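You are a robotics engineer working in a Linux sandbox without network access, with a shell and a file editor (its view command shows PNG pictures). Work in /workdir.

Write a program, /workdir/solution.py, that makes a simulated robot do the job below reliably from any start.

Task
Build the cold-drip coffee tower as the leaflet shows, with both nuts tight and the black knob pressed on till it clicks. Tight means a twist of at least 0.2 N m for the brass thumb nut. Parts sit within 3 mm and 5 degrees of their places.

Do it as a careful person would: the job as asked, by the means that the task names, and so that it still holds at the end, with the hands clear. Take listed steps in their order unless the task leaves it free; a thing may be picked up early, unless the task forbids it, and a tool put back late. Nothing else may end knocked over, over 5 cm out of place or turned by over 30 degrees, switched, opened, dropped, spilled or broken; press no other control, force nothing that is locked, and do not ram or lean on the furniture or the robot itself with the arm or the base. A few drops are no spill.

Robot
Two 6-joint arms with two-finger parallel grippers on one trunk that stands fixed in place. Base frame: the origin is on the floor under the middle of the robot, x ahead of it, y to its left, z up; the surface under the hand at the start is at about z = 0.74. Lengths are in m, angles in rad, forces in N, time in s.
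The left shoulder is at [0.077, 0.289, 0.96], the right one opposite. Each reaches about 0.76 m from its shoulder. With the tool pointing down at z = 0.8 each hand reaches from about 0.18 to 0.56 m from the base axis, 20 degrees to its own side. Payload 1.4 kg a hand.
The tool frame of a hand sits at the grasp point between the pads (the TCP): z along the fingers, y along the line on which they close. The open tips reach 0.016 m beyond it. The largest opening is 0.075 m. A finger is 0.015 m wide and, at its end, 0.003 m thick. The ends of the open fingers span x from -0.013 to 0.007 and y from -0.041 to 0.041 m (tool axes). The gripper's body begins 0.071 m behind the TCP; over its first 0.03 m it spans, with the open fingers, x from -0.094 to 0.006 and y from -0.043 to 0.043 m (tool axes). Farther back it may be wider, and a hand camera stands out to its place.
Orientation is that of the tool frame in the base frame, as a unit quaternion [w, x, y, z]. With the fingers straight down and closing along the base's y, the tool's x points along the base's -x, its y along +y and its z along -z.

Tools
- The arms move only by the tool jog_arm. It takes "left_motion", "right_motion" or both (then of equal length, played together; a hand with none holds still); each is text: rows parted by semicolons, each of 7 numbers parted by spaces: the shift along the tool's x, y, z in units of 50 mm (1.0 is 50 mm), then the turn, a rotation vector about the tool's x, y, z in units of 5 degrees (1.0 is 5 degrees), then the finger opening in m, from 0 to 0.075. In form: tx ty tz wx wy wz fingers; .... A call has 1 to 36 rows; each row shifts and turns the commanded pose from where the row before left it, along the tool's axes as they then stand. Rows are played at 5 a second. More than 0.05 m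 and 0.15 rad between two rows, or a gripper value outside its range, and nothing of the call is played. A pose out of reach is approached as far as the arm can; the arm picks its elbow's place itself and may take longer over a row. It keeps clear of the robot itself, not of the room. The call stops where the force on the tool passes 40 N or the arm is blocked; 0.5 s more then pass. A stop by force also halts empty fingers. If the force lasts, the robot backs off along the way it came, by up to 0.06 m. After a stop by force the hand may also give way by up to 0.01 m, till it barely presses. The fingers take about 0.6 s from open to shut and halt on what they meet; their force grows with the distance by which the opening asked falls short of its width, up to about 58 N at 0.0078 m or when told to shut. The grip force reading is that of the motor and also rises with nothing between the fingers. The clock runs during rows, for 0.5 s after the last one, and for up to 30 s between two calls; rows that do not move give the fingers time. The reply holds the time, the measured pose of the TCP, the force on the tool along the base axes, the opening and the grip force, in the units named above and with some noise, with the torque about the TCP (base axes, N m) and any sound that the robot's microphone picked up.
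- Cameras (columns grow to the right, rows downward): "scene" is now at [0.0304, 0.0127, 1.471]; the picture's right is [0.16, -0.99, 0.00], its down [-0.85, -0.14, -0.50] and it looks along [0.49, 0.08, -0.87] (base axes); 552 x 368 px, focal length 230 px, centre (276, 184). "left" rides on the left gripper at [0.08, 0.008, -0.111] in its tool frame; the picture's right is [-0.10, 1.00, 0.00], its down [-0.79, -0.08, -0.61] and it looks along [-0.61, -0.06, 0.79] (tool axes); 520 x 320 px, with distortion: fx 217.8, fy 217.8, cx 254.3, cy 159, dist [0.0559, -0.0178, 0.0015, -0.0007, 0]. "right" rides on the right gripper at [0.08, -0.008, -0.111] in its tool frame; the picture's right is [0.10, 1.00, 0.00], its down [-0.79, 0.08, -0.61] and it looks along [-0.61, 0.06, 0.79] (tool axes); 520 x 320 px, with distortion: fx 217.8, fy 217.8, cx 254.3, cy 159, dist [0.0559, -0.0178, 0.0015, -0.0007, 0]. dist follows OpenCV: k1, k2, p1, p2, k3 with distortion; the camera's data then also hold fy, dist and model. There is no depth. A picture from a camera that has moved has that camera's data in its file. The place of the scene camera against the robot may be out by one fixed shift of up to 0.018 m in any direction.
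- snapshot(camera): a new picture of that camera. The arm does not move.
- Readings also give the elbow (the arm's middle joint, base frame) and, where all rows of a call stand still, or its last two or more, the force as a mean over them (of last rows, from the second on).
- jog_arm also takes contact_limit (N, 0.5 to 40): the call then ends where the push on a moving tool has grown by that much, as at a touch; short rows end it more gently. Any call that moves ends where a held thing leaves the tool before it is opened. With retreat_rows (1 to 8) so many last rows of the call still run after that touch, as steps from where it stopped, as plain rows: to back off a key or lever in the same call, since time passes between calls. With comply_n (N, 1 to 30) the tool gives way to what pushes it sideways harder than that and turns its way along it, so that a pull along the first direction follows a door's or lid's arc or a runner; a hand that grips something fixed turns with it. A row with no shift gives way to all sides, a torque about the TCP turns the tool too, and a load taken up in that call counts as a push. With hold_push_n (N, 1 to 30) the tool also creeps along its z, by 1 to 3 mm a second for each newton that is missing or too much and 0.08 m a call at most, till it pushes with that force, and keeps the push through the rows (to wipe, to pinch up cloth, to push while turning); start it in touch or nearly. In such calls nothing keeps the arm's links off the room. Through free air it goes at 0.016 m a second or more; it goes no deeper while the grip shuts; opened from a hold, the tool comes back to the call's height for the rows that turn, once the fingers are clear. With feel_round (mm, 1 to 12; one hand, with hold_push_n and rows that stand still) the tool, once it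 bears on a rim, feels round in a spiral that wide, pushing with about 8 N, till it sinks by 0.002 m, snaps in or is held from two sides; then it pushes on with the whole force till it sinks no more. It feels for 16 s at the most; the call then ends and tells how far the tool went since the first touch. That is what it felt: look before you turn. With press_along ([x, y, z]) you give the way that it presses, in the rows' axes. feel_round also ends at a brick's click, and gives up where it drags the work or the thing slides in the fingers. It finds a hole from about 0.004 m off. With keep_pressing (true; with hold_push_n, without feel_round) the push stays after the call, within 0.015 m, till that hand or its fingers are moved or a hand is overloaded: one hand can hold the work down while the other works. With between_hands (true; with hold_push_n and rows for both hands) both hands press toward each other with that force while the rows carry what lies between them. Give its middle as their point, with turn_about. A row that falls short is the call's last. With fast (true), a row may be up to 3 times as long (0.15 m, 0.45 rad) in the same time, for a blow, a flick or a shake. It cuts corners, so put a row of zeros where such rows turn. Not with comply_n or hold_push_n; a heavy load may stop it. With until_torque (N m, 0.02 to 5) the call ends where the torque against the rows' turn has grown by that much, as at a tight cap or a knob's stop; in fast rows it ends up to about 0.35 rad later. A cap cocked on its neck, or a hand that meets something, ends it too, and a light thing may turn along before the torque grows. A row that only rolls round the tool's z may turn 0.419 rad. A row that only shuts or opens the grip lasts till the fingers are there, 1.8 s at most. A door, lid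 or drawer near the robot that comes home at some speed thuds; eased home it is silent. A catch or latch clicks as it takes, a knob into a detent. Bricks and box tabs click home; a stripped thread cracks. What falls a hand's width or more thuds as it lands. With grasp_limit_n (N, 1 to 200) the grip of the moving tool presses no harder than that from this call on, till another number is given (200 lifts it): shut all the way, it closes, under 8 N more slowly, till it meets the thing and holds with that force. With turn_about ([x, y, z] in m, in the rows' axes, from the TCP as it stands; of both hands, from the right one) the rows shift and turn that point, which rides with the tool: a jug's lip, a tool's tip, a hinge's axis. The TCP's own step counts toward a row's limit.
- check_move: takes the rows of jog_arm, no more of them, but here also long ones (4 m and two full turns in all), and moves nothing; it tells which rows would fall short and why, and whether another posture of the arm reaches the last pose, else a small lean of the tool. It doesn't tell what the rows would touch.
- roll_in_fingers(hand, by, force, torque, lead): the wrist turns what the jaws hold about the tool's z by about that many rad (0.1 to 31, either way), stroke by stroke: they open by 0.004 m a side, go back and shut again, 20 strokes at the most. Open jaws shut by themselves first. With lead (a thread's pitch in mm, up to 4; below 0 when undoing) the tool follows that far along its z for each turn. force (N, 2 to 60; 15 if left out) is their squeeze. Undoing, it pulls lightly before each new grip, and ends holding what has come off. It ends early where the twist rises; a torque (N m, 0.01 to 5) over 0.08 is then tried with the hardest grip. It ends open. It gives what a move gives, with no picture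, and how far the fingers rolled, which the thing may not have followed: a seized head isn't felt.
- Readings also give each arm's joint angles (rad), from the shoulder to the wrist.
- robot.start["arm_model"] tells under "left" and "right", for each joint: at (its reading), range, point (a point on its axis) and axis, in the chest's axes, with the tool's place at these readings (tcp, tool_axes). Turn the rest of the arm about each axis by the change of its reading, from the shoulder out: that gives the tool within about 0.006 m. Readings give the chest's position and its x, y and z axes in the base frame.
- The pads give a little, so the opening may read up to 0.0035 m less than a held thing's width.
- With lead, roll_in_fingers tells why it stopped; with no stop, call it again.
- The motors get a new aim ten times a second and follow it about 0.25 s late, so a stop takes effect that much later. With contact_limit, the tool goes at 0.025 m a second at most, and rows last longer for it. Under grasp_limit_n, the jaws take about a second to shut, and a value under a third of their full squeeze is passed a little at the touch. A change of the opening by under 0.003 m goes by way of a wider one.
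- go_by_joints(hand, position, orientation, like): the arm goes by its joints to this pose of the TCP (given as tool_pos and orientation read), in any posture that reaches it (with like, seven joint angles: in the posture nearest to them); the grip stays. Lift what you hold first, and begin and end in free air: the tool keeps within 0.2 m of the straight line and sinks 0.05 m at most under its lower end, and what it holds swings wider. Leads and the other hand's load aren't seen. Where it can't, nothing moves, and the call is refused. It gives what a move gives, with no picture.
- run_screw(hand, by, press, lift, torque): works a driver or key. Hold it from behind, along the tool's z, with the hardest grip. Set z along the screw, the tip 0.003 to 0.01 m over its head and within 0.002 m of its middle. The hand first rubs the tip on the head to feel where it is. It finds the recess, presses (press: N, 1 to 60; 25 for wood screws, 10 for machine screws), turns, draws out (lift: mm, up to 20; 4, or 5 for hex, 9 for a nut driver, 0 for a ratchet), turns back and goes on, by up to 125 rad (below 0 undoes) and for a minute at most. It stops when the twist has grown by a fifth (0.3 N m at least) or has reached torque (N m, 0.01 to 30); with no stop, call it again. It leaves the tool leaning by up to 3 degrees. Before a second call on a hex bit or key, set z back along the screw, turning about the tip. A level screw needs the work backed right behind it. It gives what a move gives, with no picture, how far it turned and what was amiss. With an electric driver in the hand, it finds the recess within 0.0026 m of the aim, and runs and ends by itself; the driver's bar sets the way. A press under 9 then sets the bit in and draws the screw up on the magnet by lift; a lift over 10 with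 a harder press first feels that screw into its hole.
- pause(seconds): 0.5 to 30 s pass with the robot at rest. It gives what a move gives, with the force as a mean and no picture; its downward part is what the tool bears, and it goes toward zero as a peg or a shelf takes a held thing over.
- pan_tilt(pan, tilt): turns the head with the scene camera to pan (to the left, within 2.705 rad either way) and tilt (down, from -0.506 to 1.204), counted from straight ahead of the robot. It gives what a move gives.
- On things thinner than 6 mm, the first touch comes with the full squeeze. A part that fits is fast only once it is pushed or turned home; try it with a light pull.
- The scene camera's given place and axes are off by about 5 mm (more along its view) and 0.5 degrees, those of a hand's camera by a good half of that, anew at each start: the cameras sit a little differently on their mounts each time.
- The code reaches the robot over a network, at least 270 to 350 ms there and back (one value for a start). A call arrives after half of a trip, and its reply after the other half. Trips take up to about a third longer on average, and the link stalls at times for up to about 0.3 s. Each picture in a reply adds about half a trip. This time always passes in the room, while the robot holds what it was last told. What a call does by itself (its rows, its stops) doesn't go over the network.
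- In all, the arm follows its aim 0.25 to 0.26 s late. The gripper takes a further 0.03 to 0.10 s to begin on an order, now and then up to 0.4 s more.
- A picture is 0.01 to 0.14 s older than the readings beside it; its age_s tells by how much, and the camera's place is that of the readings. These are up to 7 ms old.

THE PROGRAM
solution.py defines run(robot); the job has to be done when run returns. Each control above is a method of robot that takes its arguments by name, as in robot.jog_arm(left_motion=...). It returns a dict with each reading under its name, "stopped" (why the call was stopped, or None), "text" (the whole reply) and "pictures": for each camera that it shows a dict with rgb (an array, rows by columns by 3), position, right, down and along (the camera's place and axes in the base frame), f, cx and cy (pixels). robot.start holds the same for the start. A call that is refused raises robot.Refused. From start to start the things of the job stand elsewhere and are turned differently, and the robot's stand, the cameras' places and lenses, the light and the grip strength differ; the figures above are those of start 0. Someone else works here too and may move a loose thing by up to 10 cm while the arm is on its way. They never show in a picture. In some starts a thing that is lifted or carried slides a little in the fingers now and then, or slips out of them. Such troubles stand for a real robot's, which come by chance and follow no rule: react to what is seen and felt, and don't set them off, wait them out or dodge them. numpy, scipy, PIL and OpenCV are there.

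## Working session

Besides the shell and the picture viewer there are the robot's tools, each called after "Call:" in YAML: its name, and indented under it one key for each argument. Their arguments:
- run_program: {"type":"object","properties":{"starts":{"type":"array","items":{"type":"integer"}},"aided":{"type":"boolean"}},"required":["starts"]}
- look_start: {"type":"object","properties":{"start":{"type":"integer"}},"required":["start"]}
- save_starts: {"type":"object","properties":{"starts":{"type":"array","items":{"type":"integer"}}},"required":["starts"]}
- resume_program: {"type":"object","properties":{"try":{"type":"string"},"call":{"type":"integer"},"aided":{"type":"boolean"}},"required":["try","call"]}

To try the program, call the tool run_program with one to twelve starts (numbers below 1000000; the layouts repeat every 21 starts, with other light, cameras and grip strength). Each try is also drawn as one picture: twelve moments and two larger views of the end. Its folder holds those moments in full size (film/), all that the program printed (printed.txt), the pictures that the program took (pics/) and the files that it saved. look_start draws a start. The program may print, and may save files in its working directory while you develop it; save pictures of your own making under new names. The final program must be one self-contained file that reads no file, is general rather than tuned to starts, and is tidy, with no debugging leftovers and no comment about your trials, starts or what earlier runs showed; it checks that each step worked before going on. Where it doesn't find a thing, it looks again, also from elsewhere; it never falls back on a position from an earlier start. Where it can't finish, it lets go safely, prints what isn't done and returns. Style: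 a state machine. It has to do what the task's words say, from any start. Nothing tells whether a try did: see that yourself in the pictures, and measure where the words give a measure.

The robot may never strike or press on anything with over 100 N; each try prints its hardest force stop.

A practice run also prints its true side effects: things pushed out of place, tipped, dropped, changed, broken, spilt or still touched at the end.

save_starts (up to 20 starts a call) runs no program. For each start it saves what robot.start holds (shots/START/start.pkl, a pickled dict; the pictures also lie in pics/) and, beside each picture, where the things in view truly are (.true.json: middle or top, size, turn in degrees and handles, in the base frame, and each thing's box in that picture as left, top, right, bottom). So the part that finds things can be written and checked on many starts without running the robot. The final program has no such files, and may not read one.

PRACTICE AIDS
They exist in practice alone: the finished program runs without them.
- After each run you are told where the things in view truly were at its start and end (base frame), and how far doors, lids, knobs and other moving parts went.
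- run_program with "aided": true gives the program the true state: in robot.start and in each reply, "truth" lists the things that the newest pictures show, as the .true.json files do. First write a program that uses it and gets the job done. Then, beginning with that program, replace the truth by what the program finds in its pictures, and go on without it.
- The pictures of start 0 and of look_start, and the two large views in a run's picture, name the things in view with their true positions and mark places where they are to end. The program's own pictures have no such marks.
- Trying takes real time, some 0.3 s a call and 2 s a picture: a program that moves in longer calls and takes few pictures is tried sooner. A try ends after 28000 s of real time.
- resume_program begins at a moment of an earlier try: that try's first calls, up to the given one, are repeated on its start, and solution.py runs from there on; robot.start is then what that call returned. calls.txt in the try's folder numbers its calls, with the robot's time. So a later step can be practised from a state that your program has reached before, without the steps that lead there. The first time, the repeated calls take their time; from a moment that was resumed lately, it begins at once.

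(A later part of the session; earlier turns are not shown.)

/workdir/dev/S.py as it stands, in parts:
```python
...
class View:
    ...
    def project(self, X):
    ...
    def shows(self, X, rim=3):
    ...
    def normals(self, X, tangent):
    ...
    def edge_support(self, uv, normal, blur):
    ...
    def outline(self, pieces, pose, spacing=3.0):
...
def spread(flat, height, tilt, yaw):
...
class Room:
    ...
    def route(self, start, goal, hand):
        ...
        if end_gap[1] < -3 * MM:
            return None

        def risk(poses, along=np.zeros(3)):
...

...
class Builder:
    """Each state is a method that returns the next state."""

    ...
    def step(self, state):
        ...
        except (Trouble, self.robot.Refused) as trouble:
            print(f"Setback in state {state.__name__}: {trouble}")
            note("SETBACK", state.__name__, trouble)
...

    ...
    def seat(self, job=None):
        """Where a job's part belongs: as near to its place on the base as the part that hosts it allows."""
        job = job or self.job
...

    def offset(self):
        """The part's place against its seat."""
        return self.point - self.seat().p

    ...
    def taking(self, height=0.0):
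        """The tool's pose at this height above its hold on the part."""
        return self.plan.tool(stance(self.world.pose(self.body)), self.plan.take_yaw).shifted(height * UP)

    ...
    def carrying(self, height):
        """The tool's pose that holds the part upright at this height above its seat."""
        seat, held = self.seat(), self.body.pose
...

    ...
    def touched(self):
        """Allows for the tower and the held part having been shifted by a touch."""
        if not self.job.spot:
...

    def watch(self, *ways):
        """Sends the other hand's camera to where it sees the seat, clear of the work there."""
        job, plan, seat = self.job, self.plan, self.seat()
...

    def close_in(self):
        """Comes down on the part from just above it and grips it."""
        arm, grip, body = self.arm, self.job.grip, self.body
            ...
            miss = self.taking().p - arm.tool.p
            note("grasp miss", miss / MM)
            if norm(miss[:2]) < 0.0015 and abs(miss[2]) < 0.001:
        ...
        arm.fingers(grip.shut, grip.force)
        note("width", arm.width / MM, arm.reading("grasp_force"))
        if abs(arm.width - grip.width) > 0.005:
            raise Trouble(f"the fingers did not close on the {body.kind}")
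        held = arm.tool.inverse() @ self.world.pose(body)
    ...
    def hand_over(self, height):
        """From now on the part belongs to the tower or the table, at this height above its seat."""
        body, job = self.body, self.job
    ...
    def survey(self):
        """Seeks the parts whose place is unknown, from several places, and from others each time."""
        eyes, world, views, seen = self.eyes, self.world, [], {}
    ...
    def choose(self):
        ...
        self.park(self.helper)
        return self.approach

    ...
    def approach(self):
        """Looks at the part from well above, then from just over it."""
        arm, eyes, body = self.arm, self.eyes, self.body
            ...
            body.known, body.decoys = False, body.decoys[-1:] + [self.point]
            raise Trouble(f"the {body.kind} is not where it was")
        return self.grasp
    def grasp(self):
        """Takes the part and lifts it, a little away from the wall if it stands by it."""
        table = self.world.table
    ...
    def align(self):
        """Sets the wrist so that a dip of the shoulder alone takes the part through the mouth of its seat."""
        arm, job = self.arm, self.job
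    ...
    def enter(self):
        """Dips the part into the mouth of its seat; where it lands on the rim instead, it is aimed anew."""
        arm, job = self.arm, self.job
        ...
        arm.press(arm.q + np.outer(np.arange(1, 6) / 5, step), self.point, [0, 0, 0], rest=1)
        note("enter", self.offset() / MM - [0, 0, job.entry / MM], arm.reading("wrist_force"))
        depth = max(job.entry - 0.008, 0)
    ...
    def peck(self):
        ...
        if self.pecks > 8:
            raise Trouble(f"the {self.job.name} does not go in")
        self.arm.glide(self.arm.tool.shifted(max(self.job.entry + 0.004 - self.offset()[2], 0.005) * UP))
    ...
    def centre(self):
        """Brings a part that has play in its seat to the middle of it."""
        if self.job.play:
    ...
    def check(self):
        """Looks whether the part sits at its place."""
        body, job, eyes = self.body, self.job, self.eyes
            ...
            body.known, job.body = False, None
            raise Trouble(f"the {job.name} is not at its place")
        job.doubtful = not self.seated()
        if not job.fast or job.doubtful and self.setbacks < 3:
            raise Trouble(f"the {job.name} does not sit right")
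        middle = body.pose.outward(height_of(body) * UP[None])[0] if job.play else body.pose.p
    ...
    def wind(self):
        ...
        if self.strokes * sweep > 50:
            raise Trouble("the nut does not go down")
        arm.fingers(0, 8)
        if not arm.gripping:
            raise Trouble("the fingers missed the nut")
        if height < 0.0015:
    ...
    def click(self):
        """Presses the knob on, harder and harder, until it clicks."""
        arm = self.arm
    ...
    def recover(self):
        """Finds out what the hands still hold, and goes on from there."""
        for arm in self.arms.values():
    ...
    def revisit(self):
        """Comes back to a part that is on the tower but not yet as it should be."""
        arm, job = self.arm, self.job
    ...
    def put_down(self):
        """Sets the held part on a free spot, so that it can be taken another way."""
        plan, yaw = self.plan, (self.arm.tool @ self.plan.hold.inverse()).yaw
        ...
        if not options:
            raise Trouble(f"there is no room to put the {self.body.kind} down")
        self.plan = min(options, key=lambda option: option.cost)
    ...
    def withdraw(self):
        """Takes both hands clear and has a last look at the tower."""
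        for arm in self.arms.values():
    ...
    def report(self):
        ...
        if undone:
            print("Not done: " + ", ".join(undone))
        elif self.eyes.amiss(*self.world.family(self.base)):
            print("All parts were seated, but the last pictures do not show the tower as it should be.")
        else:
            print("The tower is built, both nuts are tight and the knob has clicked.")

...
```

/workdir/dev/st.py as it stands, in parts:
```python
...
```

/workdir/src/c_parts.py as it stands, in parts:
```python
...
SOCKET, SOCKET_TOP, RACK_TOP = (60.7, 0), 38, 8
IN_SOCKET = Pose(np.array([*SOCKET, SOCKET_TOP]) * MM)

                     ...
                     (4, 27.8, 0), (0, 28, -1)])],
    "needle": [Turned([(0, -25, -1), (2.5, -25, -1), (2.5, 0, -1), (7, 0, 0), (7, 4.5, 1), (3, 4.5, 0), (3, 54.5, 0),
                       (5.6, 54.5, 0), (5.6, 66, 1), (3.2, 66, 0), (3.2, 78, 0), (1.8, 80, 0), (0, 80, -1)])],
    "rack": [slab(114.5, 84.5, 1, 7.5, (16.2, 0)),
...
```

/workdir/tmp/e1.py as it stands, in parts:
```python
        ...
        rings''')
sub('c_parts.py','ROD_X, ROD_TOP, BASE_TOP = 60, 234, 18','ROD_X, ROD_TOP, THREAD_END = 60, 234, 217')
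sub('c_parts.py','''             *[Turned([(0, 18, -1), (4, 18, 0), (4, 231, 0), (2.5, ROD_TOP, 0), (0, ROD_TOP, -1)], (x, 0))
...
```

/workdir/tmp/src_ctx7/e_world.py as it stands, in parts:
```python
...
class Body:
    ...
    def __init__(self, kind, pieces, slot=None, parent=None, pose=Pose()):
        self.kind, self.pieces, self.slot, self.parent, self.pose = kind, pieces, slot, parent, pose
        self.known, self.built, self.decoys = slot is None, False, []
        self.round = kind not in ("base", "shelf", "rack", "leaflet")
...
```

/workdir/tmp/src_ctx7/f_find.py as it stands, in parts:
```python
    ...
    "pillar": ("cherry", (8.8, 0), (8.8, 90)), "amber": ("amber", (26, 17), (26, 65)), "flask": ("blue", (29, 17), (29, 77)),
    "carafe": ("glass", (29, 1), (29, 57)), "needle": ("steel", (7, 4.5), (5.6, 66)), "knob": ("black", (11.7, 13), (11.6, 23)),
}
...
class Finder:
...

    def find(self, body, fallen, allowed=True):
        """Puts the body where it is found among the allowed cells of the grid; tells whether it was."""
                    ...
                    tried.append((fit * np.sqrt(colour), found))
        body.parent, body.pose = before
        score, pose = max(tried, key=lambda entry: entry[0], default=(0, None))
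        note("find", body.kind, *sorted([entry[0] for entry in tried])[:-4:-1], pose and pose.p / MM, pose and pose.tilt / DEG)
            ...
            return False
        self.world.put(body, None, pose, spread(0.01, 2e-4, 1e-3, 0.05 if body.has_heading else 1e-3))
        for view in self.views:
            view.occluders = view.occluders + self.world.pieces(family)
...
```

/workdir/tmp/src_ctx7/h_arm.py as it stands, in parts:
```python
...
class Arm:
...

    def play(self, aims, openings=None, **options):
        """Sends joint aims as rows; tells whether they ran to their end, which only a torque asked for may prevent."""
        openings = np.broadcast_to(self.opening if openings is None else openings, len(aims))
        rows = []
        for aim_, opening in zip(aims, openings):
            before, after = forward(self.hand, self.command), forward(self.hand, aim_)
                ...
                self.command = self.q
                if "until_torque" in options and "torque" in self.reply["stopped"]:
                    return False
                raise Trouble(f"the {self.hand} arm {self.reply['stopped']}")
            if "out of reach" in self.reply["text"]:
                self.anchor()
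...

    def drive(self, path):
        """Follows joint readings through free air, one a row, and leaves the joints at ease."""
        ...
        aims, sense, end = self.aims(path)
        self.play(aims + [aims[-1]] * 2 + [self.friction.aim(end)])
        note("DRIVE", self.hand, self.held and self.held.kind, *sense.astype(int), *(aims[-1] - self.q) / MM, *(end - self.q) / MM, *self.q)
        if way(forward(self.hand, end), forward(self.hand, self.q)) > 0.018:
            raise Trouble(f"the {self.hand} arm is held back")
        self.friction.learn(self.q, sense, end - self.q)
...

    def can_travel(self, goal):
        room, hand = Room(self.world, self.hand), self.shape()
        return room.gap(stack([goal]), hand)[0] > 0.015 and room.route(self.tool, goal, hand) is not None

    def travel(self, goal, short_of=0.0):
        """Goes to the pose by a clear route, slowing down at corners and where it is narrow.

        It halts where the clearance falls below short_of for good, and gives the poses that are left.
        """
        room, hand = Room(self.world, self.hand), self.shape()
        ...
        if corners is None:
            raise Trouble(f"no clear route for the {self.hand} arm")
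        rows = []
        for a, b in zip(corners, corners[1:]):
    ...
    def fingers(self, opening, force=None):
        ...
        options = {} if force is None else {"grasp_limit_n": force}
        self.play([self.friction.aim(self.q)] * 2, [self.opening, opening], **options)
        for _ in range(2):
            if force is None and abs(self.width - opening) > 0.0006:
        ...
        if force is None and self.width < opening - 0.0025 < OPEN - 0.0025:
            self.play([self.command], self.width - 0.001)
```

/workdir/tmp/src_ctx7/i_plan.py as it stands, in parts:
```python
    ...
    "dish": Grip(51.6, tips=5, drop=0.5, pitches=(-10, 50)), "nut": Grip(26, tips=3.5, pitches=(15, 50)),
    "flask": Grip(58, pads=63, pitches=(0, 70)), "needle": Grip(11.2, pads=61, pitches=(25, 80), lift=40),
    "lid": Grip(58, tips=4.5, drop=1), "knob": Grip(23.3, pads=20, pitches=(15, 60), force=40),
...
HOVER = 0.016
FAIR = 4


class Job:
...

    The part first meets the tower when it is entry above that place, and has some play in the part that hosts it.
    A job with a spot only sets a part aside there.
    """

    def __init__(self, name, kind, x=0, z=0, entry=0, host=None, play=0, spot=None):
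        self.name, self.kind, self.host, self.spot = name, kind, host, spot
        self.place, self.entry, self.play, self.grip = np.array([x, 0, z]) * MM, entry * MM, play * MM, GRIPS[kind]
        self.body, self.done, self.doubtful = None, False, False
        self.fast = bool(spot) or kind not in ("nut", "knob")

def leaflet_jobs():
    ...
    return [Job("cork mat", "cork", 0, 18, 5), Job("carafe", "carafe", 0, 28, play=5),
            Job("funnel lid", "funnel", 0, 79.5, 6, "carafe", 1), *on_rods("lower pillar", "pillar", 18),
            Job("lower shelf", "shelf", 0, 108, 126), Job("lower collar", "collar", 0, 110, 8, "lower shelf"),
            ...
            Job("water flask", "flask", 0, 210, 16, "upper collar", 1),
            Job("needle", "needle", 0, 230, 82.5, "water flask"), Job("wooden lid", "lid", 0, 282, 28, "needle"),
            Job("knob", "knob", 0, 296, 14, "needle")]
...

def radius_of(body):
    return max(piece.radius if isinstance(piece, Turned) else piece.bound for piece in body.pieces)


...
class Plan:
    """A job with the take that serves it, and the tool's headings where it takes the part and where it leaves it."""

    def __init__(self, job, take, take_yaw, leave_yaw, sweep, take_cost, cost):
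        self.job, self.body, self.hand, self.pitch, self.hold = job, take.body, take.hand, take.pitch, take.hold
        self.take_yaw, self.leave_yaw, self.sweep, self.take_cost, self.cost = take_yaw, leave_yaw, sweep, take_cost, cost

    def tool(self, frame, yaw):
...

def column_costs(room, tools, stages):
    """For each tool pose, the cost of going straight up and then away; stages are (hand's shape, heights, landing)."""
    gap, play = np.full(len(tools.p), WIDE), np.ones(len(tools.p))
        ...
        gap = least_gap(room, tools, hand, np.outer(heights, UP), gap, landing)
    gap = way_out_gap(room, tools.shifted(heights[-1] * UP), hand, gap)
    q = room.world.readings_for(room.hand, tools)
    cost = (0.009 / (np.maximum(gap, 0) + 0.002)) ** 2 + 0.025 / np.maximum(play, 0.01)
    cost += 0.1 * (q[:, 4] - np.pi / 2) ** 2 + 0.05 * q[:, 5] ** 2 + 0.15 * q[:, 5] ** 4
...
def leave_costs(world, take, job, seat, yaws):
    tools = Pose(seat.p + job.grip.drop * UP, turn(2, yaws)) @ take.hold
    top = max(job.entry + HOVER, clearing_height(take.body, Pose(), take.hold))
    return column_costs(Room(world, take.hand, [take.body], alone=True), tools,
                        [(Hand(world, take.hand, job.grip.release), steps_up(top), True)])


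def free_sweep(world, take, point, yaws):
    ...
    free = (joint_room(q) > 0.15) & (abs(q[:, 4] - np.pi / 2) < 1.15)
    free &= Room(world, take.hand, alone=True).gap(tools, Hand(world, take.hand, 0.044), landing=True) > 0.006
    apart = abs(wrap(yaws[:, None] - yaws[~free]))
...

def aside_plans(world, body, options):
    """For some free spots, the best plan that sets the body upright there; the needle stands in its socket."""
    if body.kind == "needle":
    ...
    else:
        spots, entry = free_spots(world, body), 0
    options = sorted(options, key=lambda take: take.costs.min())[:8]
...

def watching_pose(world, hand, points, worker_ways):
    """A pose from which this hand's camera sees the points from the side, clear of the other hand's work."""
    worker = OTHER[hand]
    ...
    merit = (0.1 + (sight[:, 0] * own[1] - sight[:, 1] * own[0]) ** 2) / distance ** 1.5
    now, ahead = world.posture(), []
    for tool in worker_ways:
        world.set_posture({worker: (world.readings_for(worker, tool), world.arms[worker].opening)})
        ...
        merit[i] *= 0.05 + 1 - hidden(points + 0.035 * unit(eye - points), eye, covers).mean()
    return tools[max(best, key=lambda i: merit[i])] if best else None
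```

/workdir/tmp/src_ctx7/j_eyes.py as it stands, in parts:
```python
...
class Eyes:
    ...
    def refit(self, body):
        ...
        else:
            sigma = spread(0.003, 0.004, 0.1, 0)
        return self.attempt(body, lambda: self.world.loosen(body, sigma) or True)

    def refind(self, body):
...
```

```bash
cd /workdir/dev; cat > t27.py <<'E'
"""estimated against true offsets from the base, in the room's axes, at each check"""
from rp import *
import sys,re,data
for run in sys.argv[1:]:
    rec=record(run)
    for f in sorted(glob.glob('/workdir/runs/%s/state/*_choose.pkl'%run)):
        n=int(f.split('/')[-1][:4]);b=load(run,n,'choose');w=b.world;cur=[]
        for name,kw,rep in rec[:n][::-1]:
            if len(rep.get('truth',[]))>3: cur=cur+rep['truth']
            if len(cur)>60: break
        B=next((t for t in cur if t['name']=='tower base'),None);o=[]
        if not B: continue
        for j in b.jobs:
            if j.done and j.kind in ('cork','carafe','funnel','amber'):
                t=next((t for t in cur if data.NAMES.get(t['name'])==j.kind),None)
                if t: e=(w.pose(j.body).p-w.pose(b.base).p)[:2]/MM;tr=(np.array(t['centre'][:2])-B['centre'][:2])/MM;o.append('%s %.1f,%.1f|%.0f,%.0f'%(j.kind[:3],*e,*tr))
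        if o: print(run[-2:],n,'base %.1f,%.1f %.1f|%.0f'%(*(w.pose(b.base).p[:2]-B['centre'][:2])/MM,w.pose(b.base).yaw/DEG%180,B['yaw']%180),*o)
E
python3 t27.py 027_start26 027_start21 027_start22 | awk 'NR%1==0' | cut -c1-130 | head -36
```

```text
26 52 base -4.2,-1.0 91.2|90 cor 1.5,0.0|0,2
26 62 base -3.9,-1.3 91.2|90 cor 1.5,0.0|0,2
26 73 base -4.0,-1.5 91.1|90 cor 1.5,0.0|0,2
26 86 base -3.7,-1.5 91.1|90 cor 1.8,0.1|0,2
26 152 base -3.5,-1.9 91.8|91 cor 2.0,0.4|1,1 car -0.8,2.0|-3,2
26 168 base -3.5,-1.9 91.7|91 cor 2.0,0.4|1,1 car -0.8,2.0|-3,2
26 183 base -3.4,-1.9 91.8|91 cor 2.0,0.4|1,1 car -0.9,2.0|-3,2
26 218 base -3.0,-0.1 92.2|92 cor 1.9,0.4|0,1 car -1.8,2.6|-3,5 fun -1.0,3.1|-4,5
26 246 base -1.9,-1.2 92.3|92 cor 1.9,0.5|1,1 car -2.3,2.7|-3,4 fun -1.9,3.1|-3,4
26 286 base -1.5,-0.8 91.5|92 cor 2.0,0.4|1,1 car -2.2,2.9|-3,4 fun -1.8,3.2|-3,5
21 93 base 2.2,-3.4 95.6|96 cor 0.1,0.2|-1,-1
21 127 base 2.6,-3.6 95.9|96 cor -0.3,-0.7|0,-1 car -0.5,-2.0|0,-2
21 163 base 2.5,-2.9 96.0|96 cor -0.2,-0.6|0,-1 car -1.2,-2.4|-1,-2 fun -2.4,-3.0|-2,-2
21 165 base 2.5,-2.9 96.0|96 cor -0.2,-0.6|0,-1 car -1.2,-2.4|-1,-2 fun -2.4,-3.0|-1,-2
21 197 base 1.5,-3.7 95.1|96 cor -0.2,-0.6|-1,-1 car -1.3,-2.3|-2,-2 fun -1.8,-2.6|-2,-2
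21 203 base 1.4,-3.6 95.2|96 cor -0.2,-0.6|-1,-1 car -1.2,-2.3|-2,-2 fun -1.7,-2.6|-2,-2
21 233 base 1.6,-3.8 95.5|96 cor -0.2,-0.6|-1,-1 car -1.1,-2.2|-2,-2 fun -1.6,-2.6|-2,-2
21 263 base 1.7,-3.8 95.7|96 cor -0.2,-0.6|-1,-1 car -1.1,-2.2|-2,-2 fun -1.6,-2.5|-2,-2
21 294 base 1.8,-3.7 95.6|96 cor -0.1,-0.7|-1,-1 car -1.2,-2.1|-2,-2 fun -1.6,-2.5|-2,-2
21 328 base 1.9,-3.3 95.7|96 cor -0.2,-0.7|-1,-1 car -1.2,-2.0|-2,-2 fun -1.6,-2.4|-2,-2 amb -1.4,-0.0|-2,0
21 363 base 1.7,-3.5 95.6|96 cor -0.2,-0.7|-1,-1 car -1.2,-2.0|-2,-2 fun -1.6,-2.4|-2,-2 amb -1.2,-0.1|-2,0
21 394 base 2.0,-3.5 95.4|96 cor -0.2,-0.7|-1,-1 car -1.2,-2.0|-2,-2 fun -1.7,-2.5|-2,-2 amb -1.5,0.2|-2,0
21 396 base 2.0,-3.5 95.4|96 cor -0.2,-0.7|-1,-1 car -1.2,-2.0|-2,-2 fun -1.7,-2.5|-2,-2 amb -1.5,0.2|-2,0
21 438 base 1.9,-3.4 95.5|96 cor -0.2,-0.7|-1,-1 car -1.2,-2.0|-2,-2 fun -1.7,-2.5|-2,-2 amb -1.5,0.2|-2,0
21 471 base 1.6,-3.5 95.3|96 cor -0.2,-0.7|-1,-1 car -1.2,-2.0|-2,-2 fun -1.7,-2.4|-2,-2 amb -1.6,-0.0|-2,0
21 634 base 2.3,-4.0 95.6|96 cor -0.2,-0.7|-1,-1 car -1.2,-2.0|-1,-2 fun -1.7,-2.5|-2,-2 amb -1.7,0.1|-1,0
21 676 base 1.9,-3.8 95.4|96 cor -0.2,-0.7|-1,-1 car -1.2,-2.0|-1,-2 fun -1.7,-2.5|-2,-2 amb -1.7,0.0|-1,0
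22 48 base 2.6,4.0 78.5|79 cor -0.5,0.9|-1,1
22 92 base 2.3,4.0 79.1|79 cor -0.5,0.5|0,0 car 0.2,-0.7|0,0
22 131 base 2.3,4.3 78.8|79 cor -0.3,0.4|0,0 car -0.9,-0.4|-1,0 fun -0.2,0.2|0,1
22 165 base 3.4,4.7 79.3|79 cor -0.3,0.4|0,0 car -0.9,-0.5|-1,-1 fun -0.7,0.0|-1,0
22 206 base 3.4,3.2 79.1|79 cor -0.3,0.4|0,0 car -0.9,-0.5|-1,-1 fun -0.6,0.0|-1,0
22 243 base 2.9,3.9 79.0|79 cor -0.4,0.3|0,0 car -0.7,-0.7|-1,-1 fun -0.5,0.1|-1,0
22 274 base 2.8,3.7 79.3|79 cor -0.3,0.3|0,0 car -0.7,-0.7|-1,-1 fun -0.5,0.1|-1,0
22 304 base 2.8,4.2 79.6|79 cor -0.3,0.3|0,0 car -0.6,-0.7|-1,-1 fun -0.4,0.1|-1,0 amb -0.5,-0.3|-1,0
22 312 base 2.7,4.1 79.6|79 cor -0.3,0.2|0,0 car -0.6,-0.7|-1,-1 fun -0.4,0.1|-1,0 amb -0.5,0.0|-1,0
```

```bash
cd /workdir/dev; cat > t25.py <<'E'
from rp import *
run='027_start26';ims=[];rec=record(run)
for sig,lo in (((.0012,.008),.001),((.0015,.015),.001),((.003,.04),.001),((.007,.1),.002)):
    b=load(run,303,'carry');w=b.world
    w.loosen(b.base,spread(sig[0],0,0,sig[1]))
    for j in b.jobs:
        if j.done and j.play: w.loosen(j.body,spread(lo,0,0,0))
    for v in views(b,run,303,311,rec):
        res=w.see(v)
        if v.number in(306,311):print(sig,v.number,b.offset()/MM,w.pose(b.base).p/MM,'%.2f'%(w.pose(b.base).yaw/DEG),b.jobs[2].body.pose.p[:2]/MM,[(k.kind,round(s.fit,2)) for k,s in res.items() if k.built or k is b.base])
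E
python3 t25.py
```

```text
(0.0012, 0.008) 306 [  1.37   2.53 140.47] [429.19  92.23 739.87] 90.97 [4.19 3.53] [('base', 0.48), ('funnel', 0.98), ('pillar', 0.61)]
(0.0012, 0.008) 311 [ -1.44  -0.72 132.12] [429.49  92.09 739.87] 91.59 [4.38 3.97] [('base', 0.61), ('pillar', 0.42)]
(0.0015, 0.015) 306 [  1.63   2.42 140.48] [428.94  92.33 739.87] 90.54 [4.07 3.32] [('base', 0.49), ('funnel', 0.98), ('pillar', 0.61)]
(0.0015, 0.015) 311 [ -1.42  -0.72 132.07] [429.5   92.08 739.87] 91.53 [4.37 3.98] [('base', 0.6), ('pillar', 0.41)]
(0.003, 0.04) 306 [  2.59   2.03 140.51] [427.94  92.71 739.87] 89.26 [3.65 2.51] [('base', 0.56), ('funnel', 1.0), ('pillar', 0.63)]
(0.003, 0.04) 311 [ -0.2   -1.13 132.08] [428.33  92.49 739.87] 90.05 [3.87 3.  ] [('base', 0.51), ('pillar', 0.41)]
(0.007, 0.1) 306 [  2.37   2.06 140.5 ] [428.17  92.68 739.87] 89.39 [3.69 2.79] [('base', 0.58), ('funnel', 1.0), ('pillar', 0.63)]
(0.007, 0.1) 311 [ -0.35  -1.11 132.07] [428.48  92.46 739.87] 90.11 [3.9  3.21] [('base', 0.51), ('pillar', 0.41)]
```

```bash
cd /workdir/dev; cat > t25.py <<'E'
from rp import *
run='027_start26';ims=[];rec=record(run)
for sig,lo in (((.0012,.008),.001),((.0015,.015),.001),((.003,.04),.001),((.007,.1),.002)):
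    b=load(run,303,'carry');w=b.world
    w.loosen(b.base,spread(sig[0],0,0,sig[1]))
    for j in b.jobs:
        if j.done and j.play: w.loosen(j.body,spread(lo,0,0,0))
    for lo_,hi in((303,307),(307,311)):
      for v in list(views(b,run,lo_,hi,rec))[::-1]:
        res=w.see(v)
        if v.number in(306,310):print(sig,v.number,b.offset()/MM,w.pose(b.base).p/MM,'%.2f'%(w.pose(b.base).yaw/DEG),b.jobs[2].body.pose.p[:2]/MM,[(k.kind,round(s.fit,2)) for k,s in res.items() if k.built or k is b.base])
E
python3 t25.py
```

```text
(0.0012, 0.008) 306 [ -0.38   2.38 141.27] [429.36  92.15 739.87] 91.79 [4.43 3.52] [('base', 0.4), ('funnel', 0.99), ('pillar', 0.5)]
(0.0012, 0.008) 310 [ -2.    -0.92 132.53] [429.34  92.2  739.86] 91.83 [4.46 3.62] [('base', 0.56), ('funnel', 0.94), ('pillar', 0.51)]
(0.0015, 0.015) 306 [ -0.48   2.47 141.27] [429.49  92.03 739.87] 91.86 [4.5  3.62] [('base', 0.46), ('funnel', 0.98), ('pillar', 0.5)]
(0.0015, 0.015) 310 [ -2.07  -0.86 132.52] [429.45  92.11 739.86] 91.90 [4.53 3.72] [('base', 0.57), ('funnel', 0.94), ('pillar', 0.51)]
(0.003, 0.04) 306 [ -0.37   2.52 141.26] [429.64  91.94 739.87] 91.88 [4.55 3.84] [('base', 0.46), ('funnel', 0.98), ('pillar', 0.56)]
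(0.003, 0.04) 310 [ -1.96  -0.87 132.54] [429.59  92.03 739.87] 91.93 [4.56 3.92] [('base', 0.57), ('funnel', 0.94), ('pillar', 0.51)]
(0.007, 0.1) 306 [ -0.56   2.61 141.17] [429.8   91.89 739.87] 91.87 [4.59 4.18] [('base', 0.49), ('funnel', 1.0), ('pillar', 0.55)]
(0.007, 0.1) 310 [ -2.13  -0.74 132.44] [429.78  91.97 739.87] 91.95 [4.61 4.22] [('base', 0.57), ('funnel', 0.94), ('pillar', 0.51)]
```

```bash
cd /workdir/tmp; cat > e2.py <<'E'
from ed1 import sub
# needle: origin at its tip
sub('c_parts.py','''    "needle": [Turned([(0, -25, -1), (2.5, -25, -1), (2.5, 0, -1), (7, 0, 0), (7, 4.5, 1), (3, 4.5, 0), (3, 54.5, 0),
                       (5.6, 54.5, 0), (5.6, 66, 1), (3.2, 66, 0), (3.2, 78, 0), (1.8, 80, 0), (0, 80, -1)])],''',
'''    "needle": [Turned([(0, 0, -1), (2.5, 0, -1), (2.5, 25, -1), (7, 25, 0), (7, 29.5, 1), (3, 29.5, 0), (3, 79.5, 0),
                       (5.6, 79.5, 0), (5.6, 91, 1), (3.2, 91, 0), (3.2, 103, 0), (1.8, 105, 0), (0, 105, -1)])],''')
sub('c_parts.py','IN_SOCKET = Pose(np.array([*SOCKET, SOCKET_TOP]) * MM)','IN_SOCKET = Pose(np.array([*SOCKET, SOCKET_TOP - 25]) * MM)')
sub('f_find.py','"needle": ("steel", (7, 4.5), (5.6, 66))','"needle": ("steel", (7, 29.5), (5.6, 91))')
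sub('i_plan.py','pads=61, pitches=(25, 80)','pads=86, pitches=(25, 80)')
# jobs
sub('i_plan.py','''    The part first meets the tower when it is entry above that place, and has some play in the part that hosts it.
    A job with a spot only sets a part aside there.
    """

    def __init__(self, name, kind, x=0, z=0, entry=0, host=None, play=0, spot=None):
        self.name, self.kind, self.host, self.spot = name, kind, host, spot
        self.place, self.entry, self.play, self.grip = np.array([x, 0, z]) * MM, entry * MM, play * MM, GRIPS[kind]
        self.body, self.done, self.doubtful = None, False, False
''','''    The part is above the tower from clear above that place on, goes into a narrow mouth at entry above it,
    and has some play in the part that hosts it. A job with a spot only sets a part aside there.
    """

    def __init__(self, name, kind, x=0, z=0, entry=0, host=None, play=0, clear=0, spot=None):
        self.name, self.kind, self.host, self.spot = name, kind, host, spot
        self.place, self.entry, self.play, self.grip = np.array([x, 0, z]) * MM, entry * MM, play * MM, GRIPS[kind]
        self.clear = max(clear, entry) * MM
        self.body, self.plan, self.done, self.doubtful, self.visits = None, None, False, False, 0
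''')
sub('i_plan.py','''79.5, 6, "carafe", 1)''','''79.5, 6, "carafe", 1.5)''')
sub('i_plan.py','''Job("needle", "needle", 0, 230, 82.5, "water flask"), Job(''','''Job("needle", "needle", 0, 205, 25, "water flask", clear=82.5), Job(''')
sub('i_plan.py','''    """A job with the take that serves it, and the tool's headings where it takes the part and where it leaves it."""
''','''    """A job with the take that serves it, and the tool's headings where it takes the part and where it leaves it.

    The tool makes up for a share (righting) of the part's tilt in the fingers, and can swing both ways by sweep.
    """
''')
sub('i_plan.py','''leave_yaw, sweep, take_cost, cost

''','''leave_yaw, sweep, take_cost, cost
        self.righting, self.origin = 1, None

''')
sub('i_plan.py','''def column_costs(room, tools, stages):
    """For each tool pose, the cost of going straight up and then away; stages are (hand's shape, heights, landing)."""''','''def column_costs(room, tools, stages, allowance=0.0, leeway=0.05):
    """For each tool pose, the cost of going straight up and then away; stages are (hand's shape, heights, landing).

    The allowance is taken off each gap, and the joints should keep some leeway from their stops.
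    """''')
sub('i_plan.py','''    gap = way_out_gap(room, tools.shifted(heights[-1] * UP), hand, gap)
''','''    gap = way_out_gap(room, tools.shifted(heights[-1] * UP), hand, gap) - allowance
''')
sub('i_plan.py','''+ 0.025 / np.maximum(play, 0.01)''','''+ (leeway / np.maximum(play, 0.01)) ** 2''')
sub('i_plan.py','''    tools = Pose(seat.p + job.grip.drop * UP, turn(2, yaws)) @ take.hold
    top = max(job.entry + HOVER, clearing_height(take.body, Pose(), take.hold))
    return column_costs(Room(world, take.hand, [take.body], alone=True), tools,
                        [(Hand(world, take.hand, job.grip.release), steps_up(top), True)])
''','''    """The costs of setting the part down at these headings. Only square to the rods do the fingers slide between them."""
    tools = Pose(seat.p + job.grip.drop * UP, turn(2, yaws)) @ take.hold
    top = max(job.clear + HOVER, clearing_height(take.body, Pose(), take.hold))
    askew = abs(wrap(yaws - seat.yaw - np.pi / 2, np.pi)) > 2 * DEG
    return column_costs(Room(world, take.hand, [take.body], alone=True), tools,
                        [(Hand(world, take.hand, job.grip.release), steps_up(top), True)], 2 * MM * askew, 0.14)
''')
sub('i_plan.py','Hand(world, take.hand, 0.044)','Hand(world, take.hand, NUT_SPAN)')
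sub('i_plan.py','''FAIR = 4
''','''FAIR = 4
NUT_SPAN = 0.048
''')
sub('i_plan.py','''def aside_plans(world, body, options):
    """For some free spots, the best plan that sets the body upright there; the needle stands in its socket."""''','''def aside_plans(world, body, options, origin=None):
    """For some free spots, the best plan that sets the body upright there; the needle stands in its socket."""''')
sub('i_plan.py','spots, entry = free_spots(world, body), 0','spots, entry = free_spots(world, body) + [origin] * bool(origin), 0')
sub('i_plan.py','''def watching_pose(world, hand, points, worker_ways):
    """A pose from which this hand's camera sees the points from the side, clear of the other hand's work."""''','''def watching_poses(world, hand, points, worker_ways, elsewhere):
    """Poses from which this hand's camera sees the points from the side, clear of the other hand's work, best first."""''')
sub('i_plan.py','''    now, ahead = world.posture(), []
''','''    if elsewhere:
        merit *= np.minimum(norm((tools @ lens).p - world.camera_pose(hand).p) / 0.2, 1) ** 3
    now, ahead = world.posture(), []
''')
sub('i_plan.py','''    return tools[max(best, key=lambda i: merit[i])] if best else None''','''    return [tools[i] for i in sorted(best, key=lambda i: -merit[i])]''')
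# arm
sub('h_arm.py','''    def play(self, aims, openings=None, **options):
        """Sends joint aims as rows; tells whether they ran to their end, which only a torque asked for may prevent."""
        openings = np.broadcast_to(self.opening if openings is None else openings, len(aims))
        rows = []
''','''    def play(self, aims, opening=None, **options):
        """Sends joint aims as rows, after first setting a new opening with the joints at ease.

        Tells whether they ran to their end, which only a torque or a touch asked for may prevent.
        """
        rows, openings = [], [self.opening] * len(aims)
        if opening is not None:
            aims, openings = [self.friction.aim(self.q)] * 2 + aims, [self.opening] + [opening] * (len(aims) + 1)
''')
sub('h_arm.py','''                if "until_torque" in options and "torque" in self.reply["stopped"]:
                    return False
                raise Trouble(f"the {self.hand} arm {self.reply['stopped']}")
''','''                if "left the tool" in self.reply["stopped"]:
                    raise Trouble(f"the {self.hand} hand has lost its hold")
                if "until_torque" in options or "contact_limit" in options:
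                    return False
                raise Blocked(f"the {self.hand} arm {self.reply['stopped']}")
''')
sub('h_arm.py','''    def drive(self, path):''','''    def drive(self, path, opening=None):''')
sub('h_arm.py','''[self.friction.aim(end)])
''','''[self.friction.aim(end)], opening)
''')
sub('h_arm.py','raise Trouble(f"the {self.hand} arm is held back")','raise Blocked(f"the {self.hand} arm is held back")')
sub('h_arm.py','''    def can_travel(self, goal):
        room, hand = Room(self.world, self.hand), self.shape()
        return room.gap(stack([goal]), hand)[0] > 0.015 and room.route(self.tool, goal, hand) is not None

''','''    def visit(self, goal):
        """Goes to the pose if there is ample room at it and a route to it; tells whether it did."""
        return Room(self.world, self.hand).gap(stack([goal]), self.shape())[0] > 0.015 and bool(self.travel(goal))

''')
sub('h_arm.py','''and gives the poses that are left.
''','''and gives the poses that are left;
        None if there is no route.
''')
sub('h_arm.py','''            raise Trouble(f"no clear route for the {self.hand} arm")
''','''            return None
''')
sub('h_arm.py','''        self.play([self.friction.aim(self.q)] * 2, [self.opening, opening], **options)
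''','''        self.play([], opening, **options)
''')
sub('h_arm.py','self.play([self.command], self.width - 0.001)','self.play([], self.width - 0.001)')
# finder: perches
sub('f_find.py','''    def find(self, body, fallen, allowed=True):''','''    def perches(self, body):
        """The likeliest poses in which the body stands on something of the tower, each with its rest above the table."""
        world, found = self.world, []
        pieces = [(piece, pose, top_of(piece, pose)) for _, piece, pose in world.pieces(world.family(world.of_kind("base")[0]))]
        for support, at, top in pieces:
            X = grid_points(top - TABLE_Z).reshape(-1, 3)
            X = X[(norm((X - at.p)[:, :2]) < half_width(support)) & (norm((X - body.lost_at)[:, :2]) < 0.08)]
            for piece, pose, high in pieces:
                if high > top + 0.006:
                    X = X[piece.distance(pose.inward(X + 0.008 * UP)) > radius_of(body) - 0.004]
            if len(X) and half_width(support) > 0.02 and top < body.lost_at[2] + 0.01:
                score = 0
                for view in self.views:
                    points, tangent, _ = view.outline(body.pieces, Pose(X.mean(0)), 6)
                    normal = view.normals(points + X.mean(0), tangent)
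                    support_ = view.edge_support(view.project(points + X[:, None]), normal, 1.5)
                    score = score + (support_ * view.shows(points + X[:, None])).sum(1)
                found.append((standing(*X[np.argmax(score), :2]), Pose((top - TABLE_Z) * UP)))
        return found

    def find(self, body, fallen, allowed=True):''')
sub('f_find.py','''        body.parent, body.pose = before
''','''        for pose, rest in self.perches(body) if body.round and body.lost_at is not None else ():
            fit, found = self.outline_fit(family, pose, rest)
            tried.append((0.7 * fit * (fit > 0.42), found))
        body.parent, body.pose = before
''')
sub('f_find.py','''        self.world.put(body, None, pose, spread(0.01, 2e-4, 1e-3, 0.05 if body.has_heading else 1e-3))
''','''        perched = pose.p[2] > TABLE_Z + 0.01 and not lying(pose)
        self.world.put(body, None, pose, spread(0.004, 0.002, 0.06, 1e-3) if perched else
                       spread(0.01, 2e-4, 1e-3, 0.05 if body.has_heading else 1e-3))
''')
sub('e_world.py','self.known, self.built, self.decoys = slot is None, False, []','self.known, self.built, self.decoys, self.lost_at = slot is None, False, [], None')
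sub('i_plan.py','''def radius_of(body):
    return max(piece.radius if isinstance(piece, Turned) else piece.bound for piece in body.pieces)
''','''def half_width(piece):
    return piece.radius if isinstance(piece, Turned) else piece.bound


def radius_of(body):
    return max(map(half_width, body.pieces))
''')
sub('j_eyes.py','''        else:
            sigma = spread(0.003, 0.004, 0.1, 0)
''','''        else:
            sigma = spread(0.004, 0, 0, 0) if body.built else spread(0.003, 0.004, 0.1, 0)
''')
E
python3 e2.py; cat > /workdir/src/k_build.py <<'E'


# ---------------------------------------------------------------- the state machine

def tool_at(x, y, z, yaw, pitch):
    return Pose((x, y, z), aim(yaw * DEG, pitch * DEG))


PARKED = {"left": tool_at(0.28, 0.3, 1.09, -5, 20), "right": tool_at(0.3, -0.42, 1.07, 5, 20)}
SURVEY = [{"left": tool_at(0.36, 0.31, 1.1, -15, 25), "right": tool_at(0.36, -0.26, 1.1, 25, 25)},
          {"left": tool_at(0.24, 0.26, 1.0, -10, 0), "right": tool_at(0.24, -0.1, 1.0, 15, 0)},
          {"left": tool_at(0.32, 0.27, 1.02, -50, 15), "right": tool_at(0.32, -0.12, 1.02, 50, 15)}]
PATIENCE = 8
THREAD_LEAD, THREAD_LENGTH, NUT_TWIST = 1.25 * MM, 0.008, 0.4


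class Builder:
    """Each state is a method that returns the next state."""

    def __init__(self, robot):
        self.robot, self.world = robot, World(robot.start)
        self.arms = {hand: Arm(robot, self.world, hand) for hand in SIDE}
        self.eyes, self.jobs, self.plan = Eyes(robot, self.world), leaflet_jobs(), None
        self.failed, self.setbacks, self.surveys, self.pecks, self.strokes = [], 0, 0, 0, 0
        self.blocked = self.entered = False
        world = self.world
        for kind in PROBES:
            for _ in range(max(1, sum(job.kind == kind for job in self.jobs))):
                world.add(kind)
        self.base, rack = world.of_kind("base")[0], world.of_kind("rack")[0]
        for pillar, (x, y) in zip(world.of_kind("pillar"), PEGS):
            world.put(pillar, rack, Pose(np.array([x, y, RACK_TOP]) * MM), spread(4e-4, 1e-4, 4e-3, 1e-3))
        world.put(world.of_kind("needle")[0], rack, IN_SOCKET, spread(4e-4, 1e-4, 8e-3, 1e-3))

    def step(self, state):
        try:
            return state()
        except (Trouble, self.robot.Refused, ValueError) as trouble:
            print(f"Setback in state {state.__name__}: {trouble}")
            note("SETBACK", state.__name__, trouble)
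            self.setbacks, self.blocked = self.setbacks + 1, isinstance(trouble, Blocked)
            self.failed += [self.plan] if self.plan else []
            last_steps = {self.let_go: self.withdraw, self.withdraw: self.report}
            return last_steps.get(state, self.recover if self.setbacks < PATIENCE + 3 else self.let_go)

    # -- who and where

    @property
    def job(self):
        return self.plan.job

    @property
    def body(self):
        return self.plan.body

    @property
    def arm(self):
        return self.arms[self.plan.hand]

    @property
    def helper(self):
        return self.arms[OTHER[self.plan.hand]]

    @property
    def point(self):
        return self.world.pose(self.body).p

    def seat(self, job=None):
        """Where a job's part belongs: as near to its place on the base as the part that hosts it allows."""
        job = job or self.job
        if job.spot:
            return job.spot
        seat = self.world.pose(self.base) @ Pose(job.place)
        for host in [other.body for other in self.jobs if other.name == job.host and other.body]:
            astray = (self.world.pose(host).p - seat.p) * [1, 1, 0]
            seat = seat.shifted(unit(astray) * max(norm(astray) - job.play, 0))
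        return seat

    def offset(self):
        """The part's place against its seat."""
        return self.point - self.seat().p

    def level(self):
        tipped = np.sin(self.body.pose.tilt) * max(radius_of(self.body), height_of(self.body) / 2)
        return self.offset()[2] < 0.0025 and tipped < 0.003

    def seated(self):
        return self.job.fast and self.level() and norm(self.offset()[:2]) < 0.0026

    def loose_jobs(self):
        """The finished jobs whose parts a touch can shift."""
        return [job for job in self.jobs if job.done and (job.play or job.kind in ("needle", "lid", "knob"))]

    def strayed(self):
        """A finished job whose part is off the tower's axis and can still be reached."""
        for job in self.loose_jobs():
            if job.play and job.visits < 2 and norm(job.body.pose.p[:2]) > (0.0018 if job.grip.pads else 0.0022):
                plan, world = job.plan, self.world
                room = Room(world, plan.hand, [other.body for other in self.loose_jobs()], alone=True)
                tools = plan.tool(Pose(world.pose(job.body).p), np.array([plan.leave_yaw]))
                covered = job.kind == "filter" and any(other.done for other in self.jobs if other.kind == "dish")
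                stages = [(Hand(world, plan.hand, job.grip.width + 0.004), steps_up(0.03), True)]
                if not covered and np.isfinite(column_costs(room, tools, stages)[0]):
                    return job
        return None

    def taking(self, height=0.0):
        """The tool's pose at this height above its hold on the part."""
        return self.plan.tool(stance(self.world.pose(self.body)), self.plan.take_yaw).shifted(height * UP)

    def clearing(self):
        return clearing_height(self.body, self.world.pose(self.body), self.taking())

    def carrying(self, height):
        """The tool's pose that holds the part upright at this height above its seat."""
        seat, held = self.seat(), self.body.pose
        R = turn(2, self.plan.leave_yaw) @ self.plan.hold.R
        R = rot(self.plan.righting * np.cross(R @ held.R[:, 2], seat.R[:, 2])) @ R
        if not self.body.round:
            R = turn(2, wrap(seat.yaw - Pose(R=R @ held.R).yaw, np.pi)) @ R
        return Pose(seat.p + height * seat.R[:, 2] - R @ held.p, R)

    def suit(self):
        """Suits the tool's heading and lean at the seat to how the part has come to lie in the fingers."""
        plan, seat, options = self.plan, self.seat(), [(1e3, 0, self.plan.leave_yaw)]
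        yaws = np.array([plan.leave_yaw])
        if self.body.round and not plan.sweep:
            yaws = seat.yaw + 3 * DEG * (round((plan.leave_yaw - seat.yaw) / (3 * DEG)) + np.arange(-4, 5))
        for plan.righting in (1, 0.5, 0):
            tool = self.carrying(0)
            take = Take(self.body, plan.hand, plan.pitch, Pose(seat.p, turn(2, plan.leave_yaw)).inverse() @ tool, None, None)
            costs = leave_costs(self.world, take, self.job, seat, yaws) + 10 * (yaws - plan.leave_yaw) ** 2
            options += [(cost + ((tool @ self.body.pose).tilt / DEG) ** 2, plan.righting, yaw) for cost, yaw in zip(costs, yaws)]
            if costs.min() < 1:
                break
        _, plan.righting, plan.leave_yaw = min(options)
        note("suit", min(options)[0], plan.righting, plan.leave_yaw / DEG)

    # -- small moves

    def go(self, arm, goal, short_of=0.0):
        """Travels to a pose; the other arm makes way if it has to."""
        other = self.arms[OTHER[arm.hand]]
        rest = arm.travel(goal, short_of) or other.travel(PARKED[other.hand]) and arm.travel(goal, short_of)
        if rest is None:
            raise Trouble(f"no clear route for the {arm.hand} arm")
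        return rest

    def park(self, arm):
        if way(arm.tool, PARKED[arm.hand]) > 0.03:
            self.go(arm, PARKED[arm.hand])

    def look(self):
        self.eyes.look(self.helper.hand, self.arm.hand)

    def touched(self):
        """Allows for the tower and the held part having been shifted by a touch."""
        if not self.job.spot:
            self.world.loosen(self.base, spread(0.0014, 0, 0, 0.012))
            for job in self.loose_jobs():
                self.world.loosen(job.body, spread(0.0007, 0, 0, 0))
        if self.arm.held:
            self.world.loosen(self.body, SLIDE)

    def watch(self, *ways, elsewhere=False):
        """Sends the other hand's camera to where it sees the seat, clear of the work there."""
        job, plan, seat = self.job, self.plan, self.seat()
        mouth = seat.p + UP * (job.entry + np.linspace(-0.02, 0.03, 11))[:, None]
        ways = [plan.tool(Pose(seat.p + height * UP), plan.leave_yaw) for height in (job.entry, 0)] + [*ways]
        if plan.sweep:
            ways += list(plan.tool(Pose(seat.p), plan.leave_yaw + plan.sweep * np.linspace(-1, 1, 6)))
        if self.helper.opening < OPEN and way(self.helper.tool, PARKED[self.helper.hand]) < 0.03:
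            self.helper.fingers(OPEN)
        for pose in watching_poses(self.world, self.helper.hand, mouth, ways, elsewhere)[:9:4]:
            if self.helper.visit(pose):
                break

    def close_in(self):
        """Comes down on the part from just above it and grips it."""
        arm, grip, body = self.arm, self.job.grip, self.body
        arm.glide(self.taking(self.clearing() - 0.005), self.taking(0.0015), pace=0.005)
        for _ in range(5):
            miss = self.taking().p - arm.tool.p
            note("grasp miss", miss / MM)
            if norm(miss[:2]) < 0.0015 and abs(miss[2]) < 0.001:
                break
            arm.drive([arm.q + arm.trim(arm.tool.p, miss)])
        arm.fingers(grip.shut, grip.force)
        note("width", arm.width / MM, arm.reading("grasp_force"))
        if abs(arm.width - grip.width) > 0.005:
            raise Trouble(f"the fingers did not close on the {body.kind}")
        held = arm.tool.inverse() @ self.world.pose(body)
        held.p[1] = 0
        self.world.put(body, arm.hand, held, IN_HAND)
        arm.friction.forget(0.005)
        self.entered, self.pecks, body.lost_at = False, 0, None

    def widest(self, tool):
        """How far the fingers can open around the part at this pose, and above it, without meeting anything else."""
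        grip, room = self.job.grip, Room(self.world, self.arm.hand, [self.body] + [job.body for job in self.loose_jobs()])
        if grip.inside:
            return grip.opening

        def gap(opening):
            return room.gap(tool.shifted(np.outer(steps_up(0.03), UP)), Hand(self.world, room.hand, opening), True).min()

        least = min(gap(grip.release) - 0.3 * MM, 2 * MM)
        return next((opening for opening in np.arange(grip.opening, grip.release, -0.002) if gap(opening) > least), grip.release)

    def hand_over(self, height):
        """From now on the part belongs to the tower or the table, at this height above its seat."""
        body, job = self.body, self.job
        parent, astray = None if job.spot else self.base, self.offset() * [1, 1, 0]
        pose = Pose(self.seat().p + unit(astray) * min(norm(astray), 0.003) + height * UP, turn(2, self.world.pose(body).yaw))
        sigma = spread(0.002, 2e-4, 1e-3, 0.01) if job.spot else spread(0.0015, 0.002, 0.04, 0.01)
        self.world.put(body, parent, self.world.pose(parent).inverse() @ pose, sigma)
        self.arm.friction.forget(0.005)
        job.body = body

    # -- states: finding and choosing

    def survey(self):
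        """Seeks the parts whose place is unknown, from several places, and from others each time."""
        eyes, world, views, seen = self.eyes, self.world, [], {}
        sought, first = [body for body in world.bodies if not body.known], not self.base.known
        for arm in self.arms.values():
            arm.anchor()
            if not first:
                self.park(arm)
                arm.fingers(OPEN)
        for poses in SURVEY:
            for hand, arm in self.arms.items():
                arm.visit(poses[hand].shifted(world.rng.uniform(-0.06, 0.06, 3) * [1, 1, 0] * bool(self.surveys)))
            new = [eyes.picture(camera) for camera in ([*SIDE] if views else ["scene", *SIDE])]
            if first and not views:
                eyes.seek(new[:1], first)
            eyes.study(new)
            views += new
            for body in sought:
                seen[body] = seen.get(body, []) + eyes.seen.get(body, [])
        for body in sought:
            body.known = body.known and fit_of(seen[body]) >= 0.5
        eyes.seek(views, first)
        self.surveys += 1
        return self.choose

    def choose(self):
        """Plans the next step of the leaflet, unless a part that is already on needs to be set right."""
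        self.plan = None
        if self.setbacks >= PATIENCE:
            return self.let_go
        job = self.strayed()
        if job:
            note("STRAYED", job.name, job.body.pose.p / MM)
            job.done, job.body.built, job.visits, self.plan = False, False, job.visits + 1, job.plan
            self.park(self.helper)
            return self.revisit
        job = next((job for job in self.jobs if not job.done), None)
        if job is None:
            return self.withdraw
        parts = [body for body in self.world.present() if body.kind == job.kind and not body.built]
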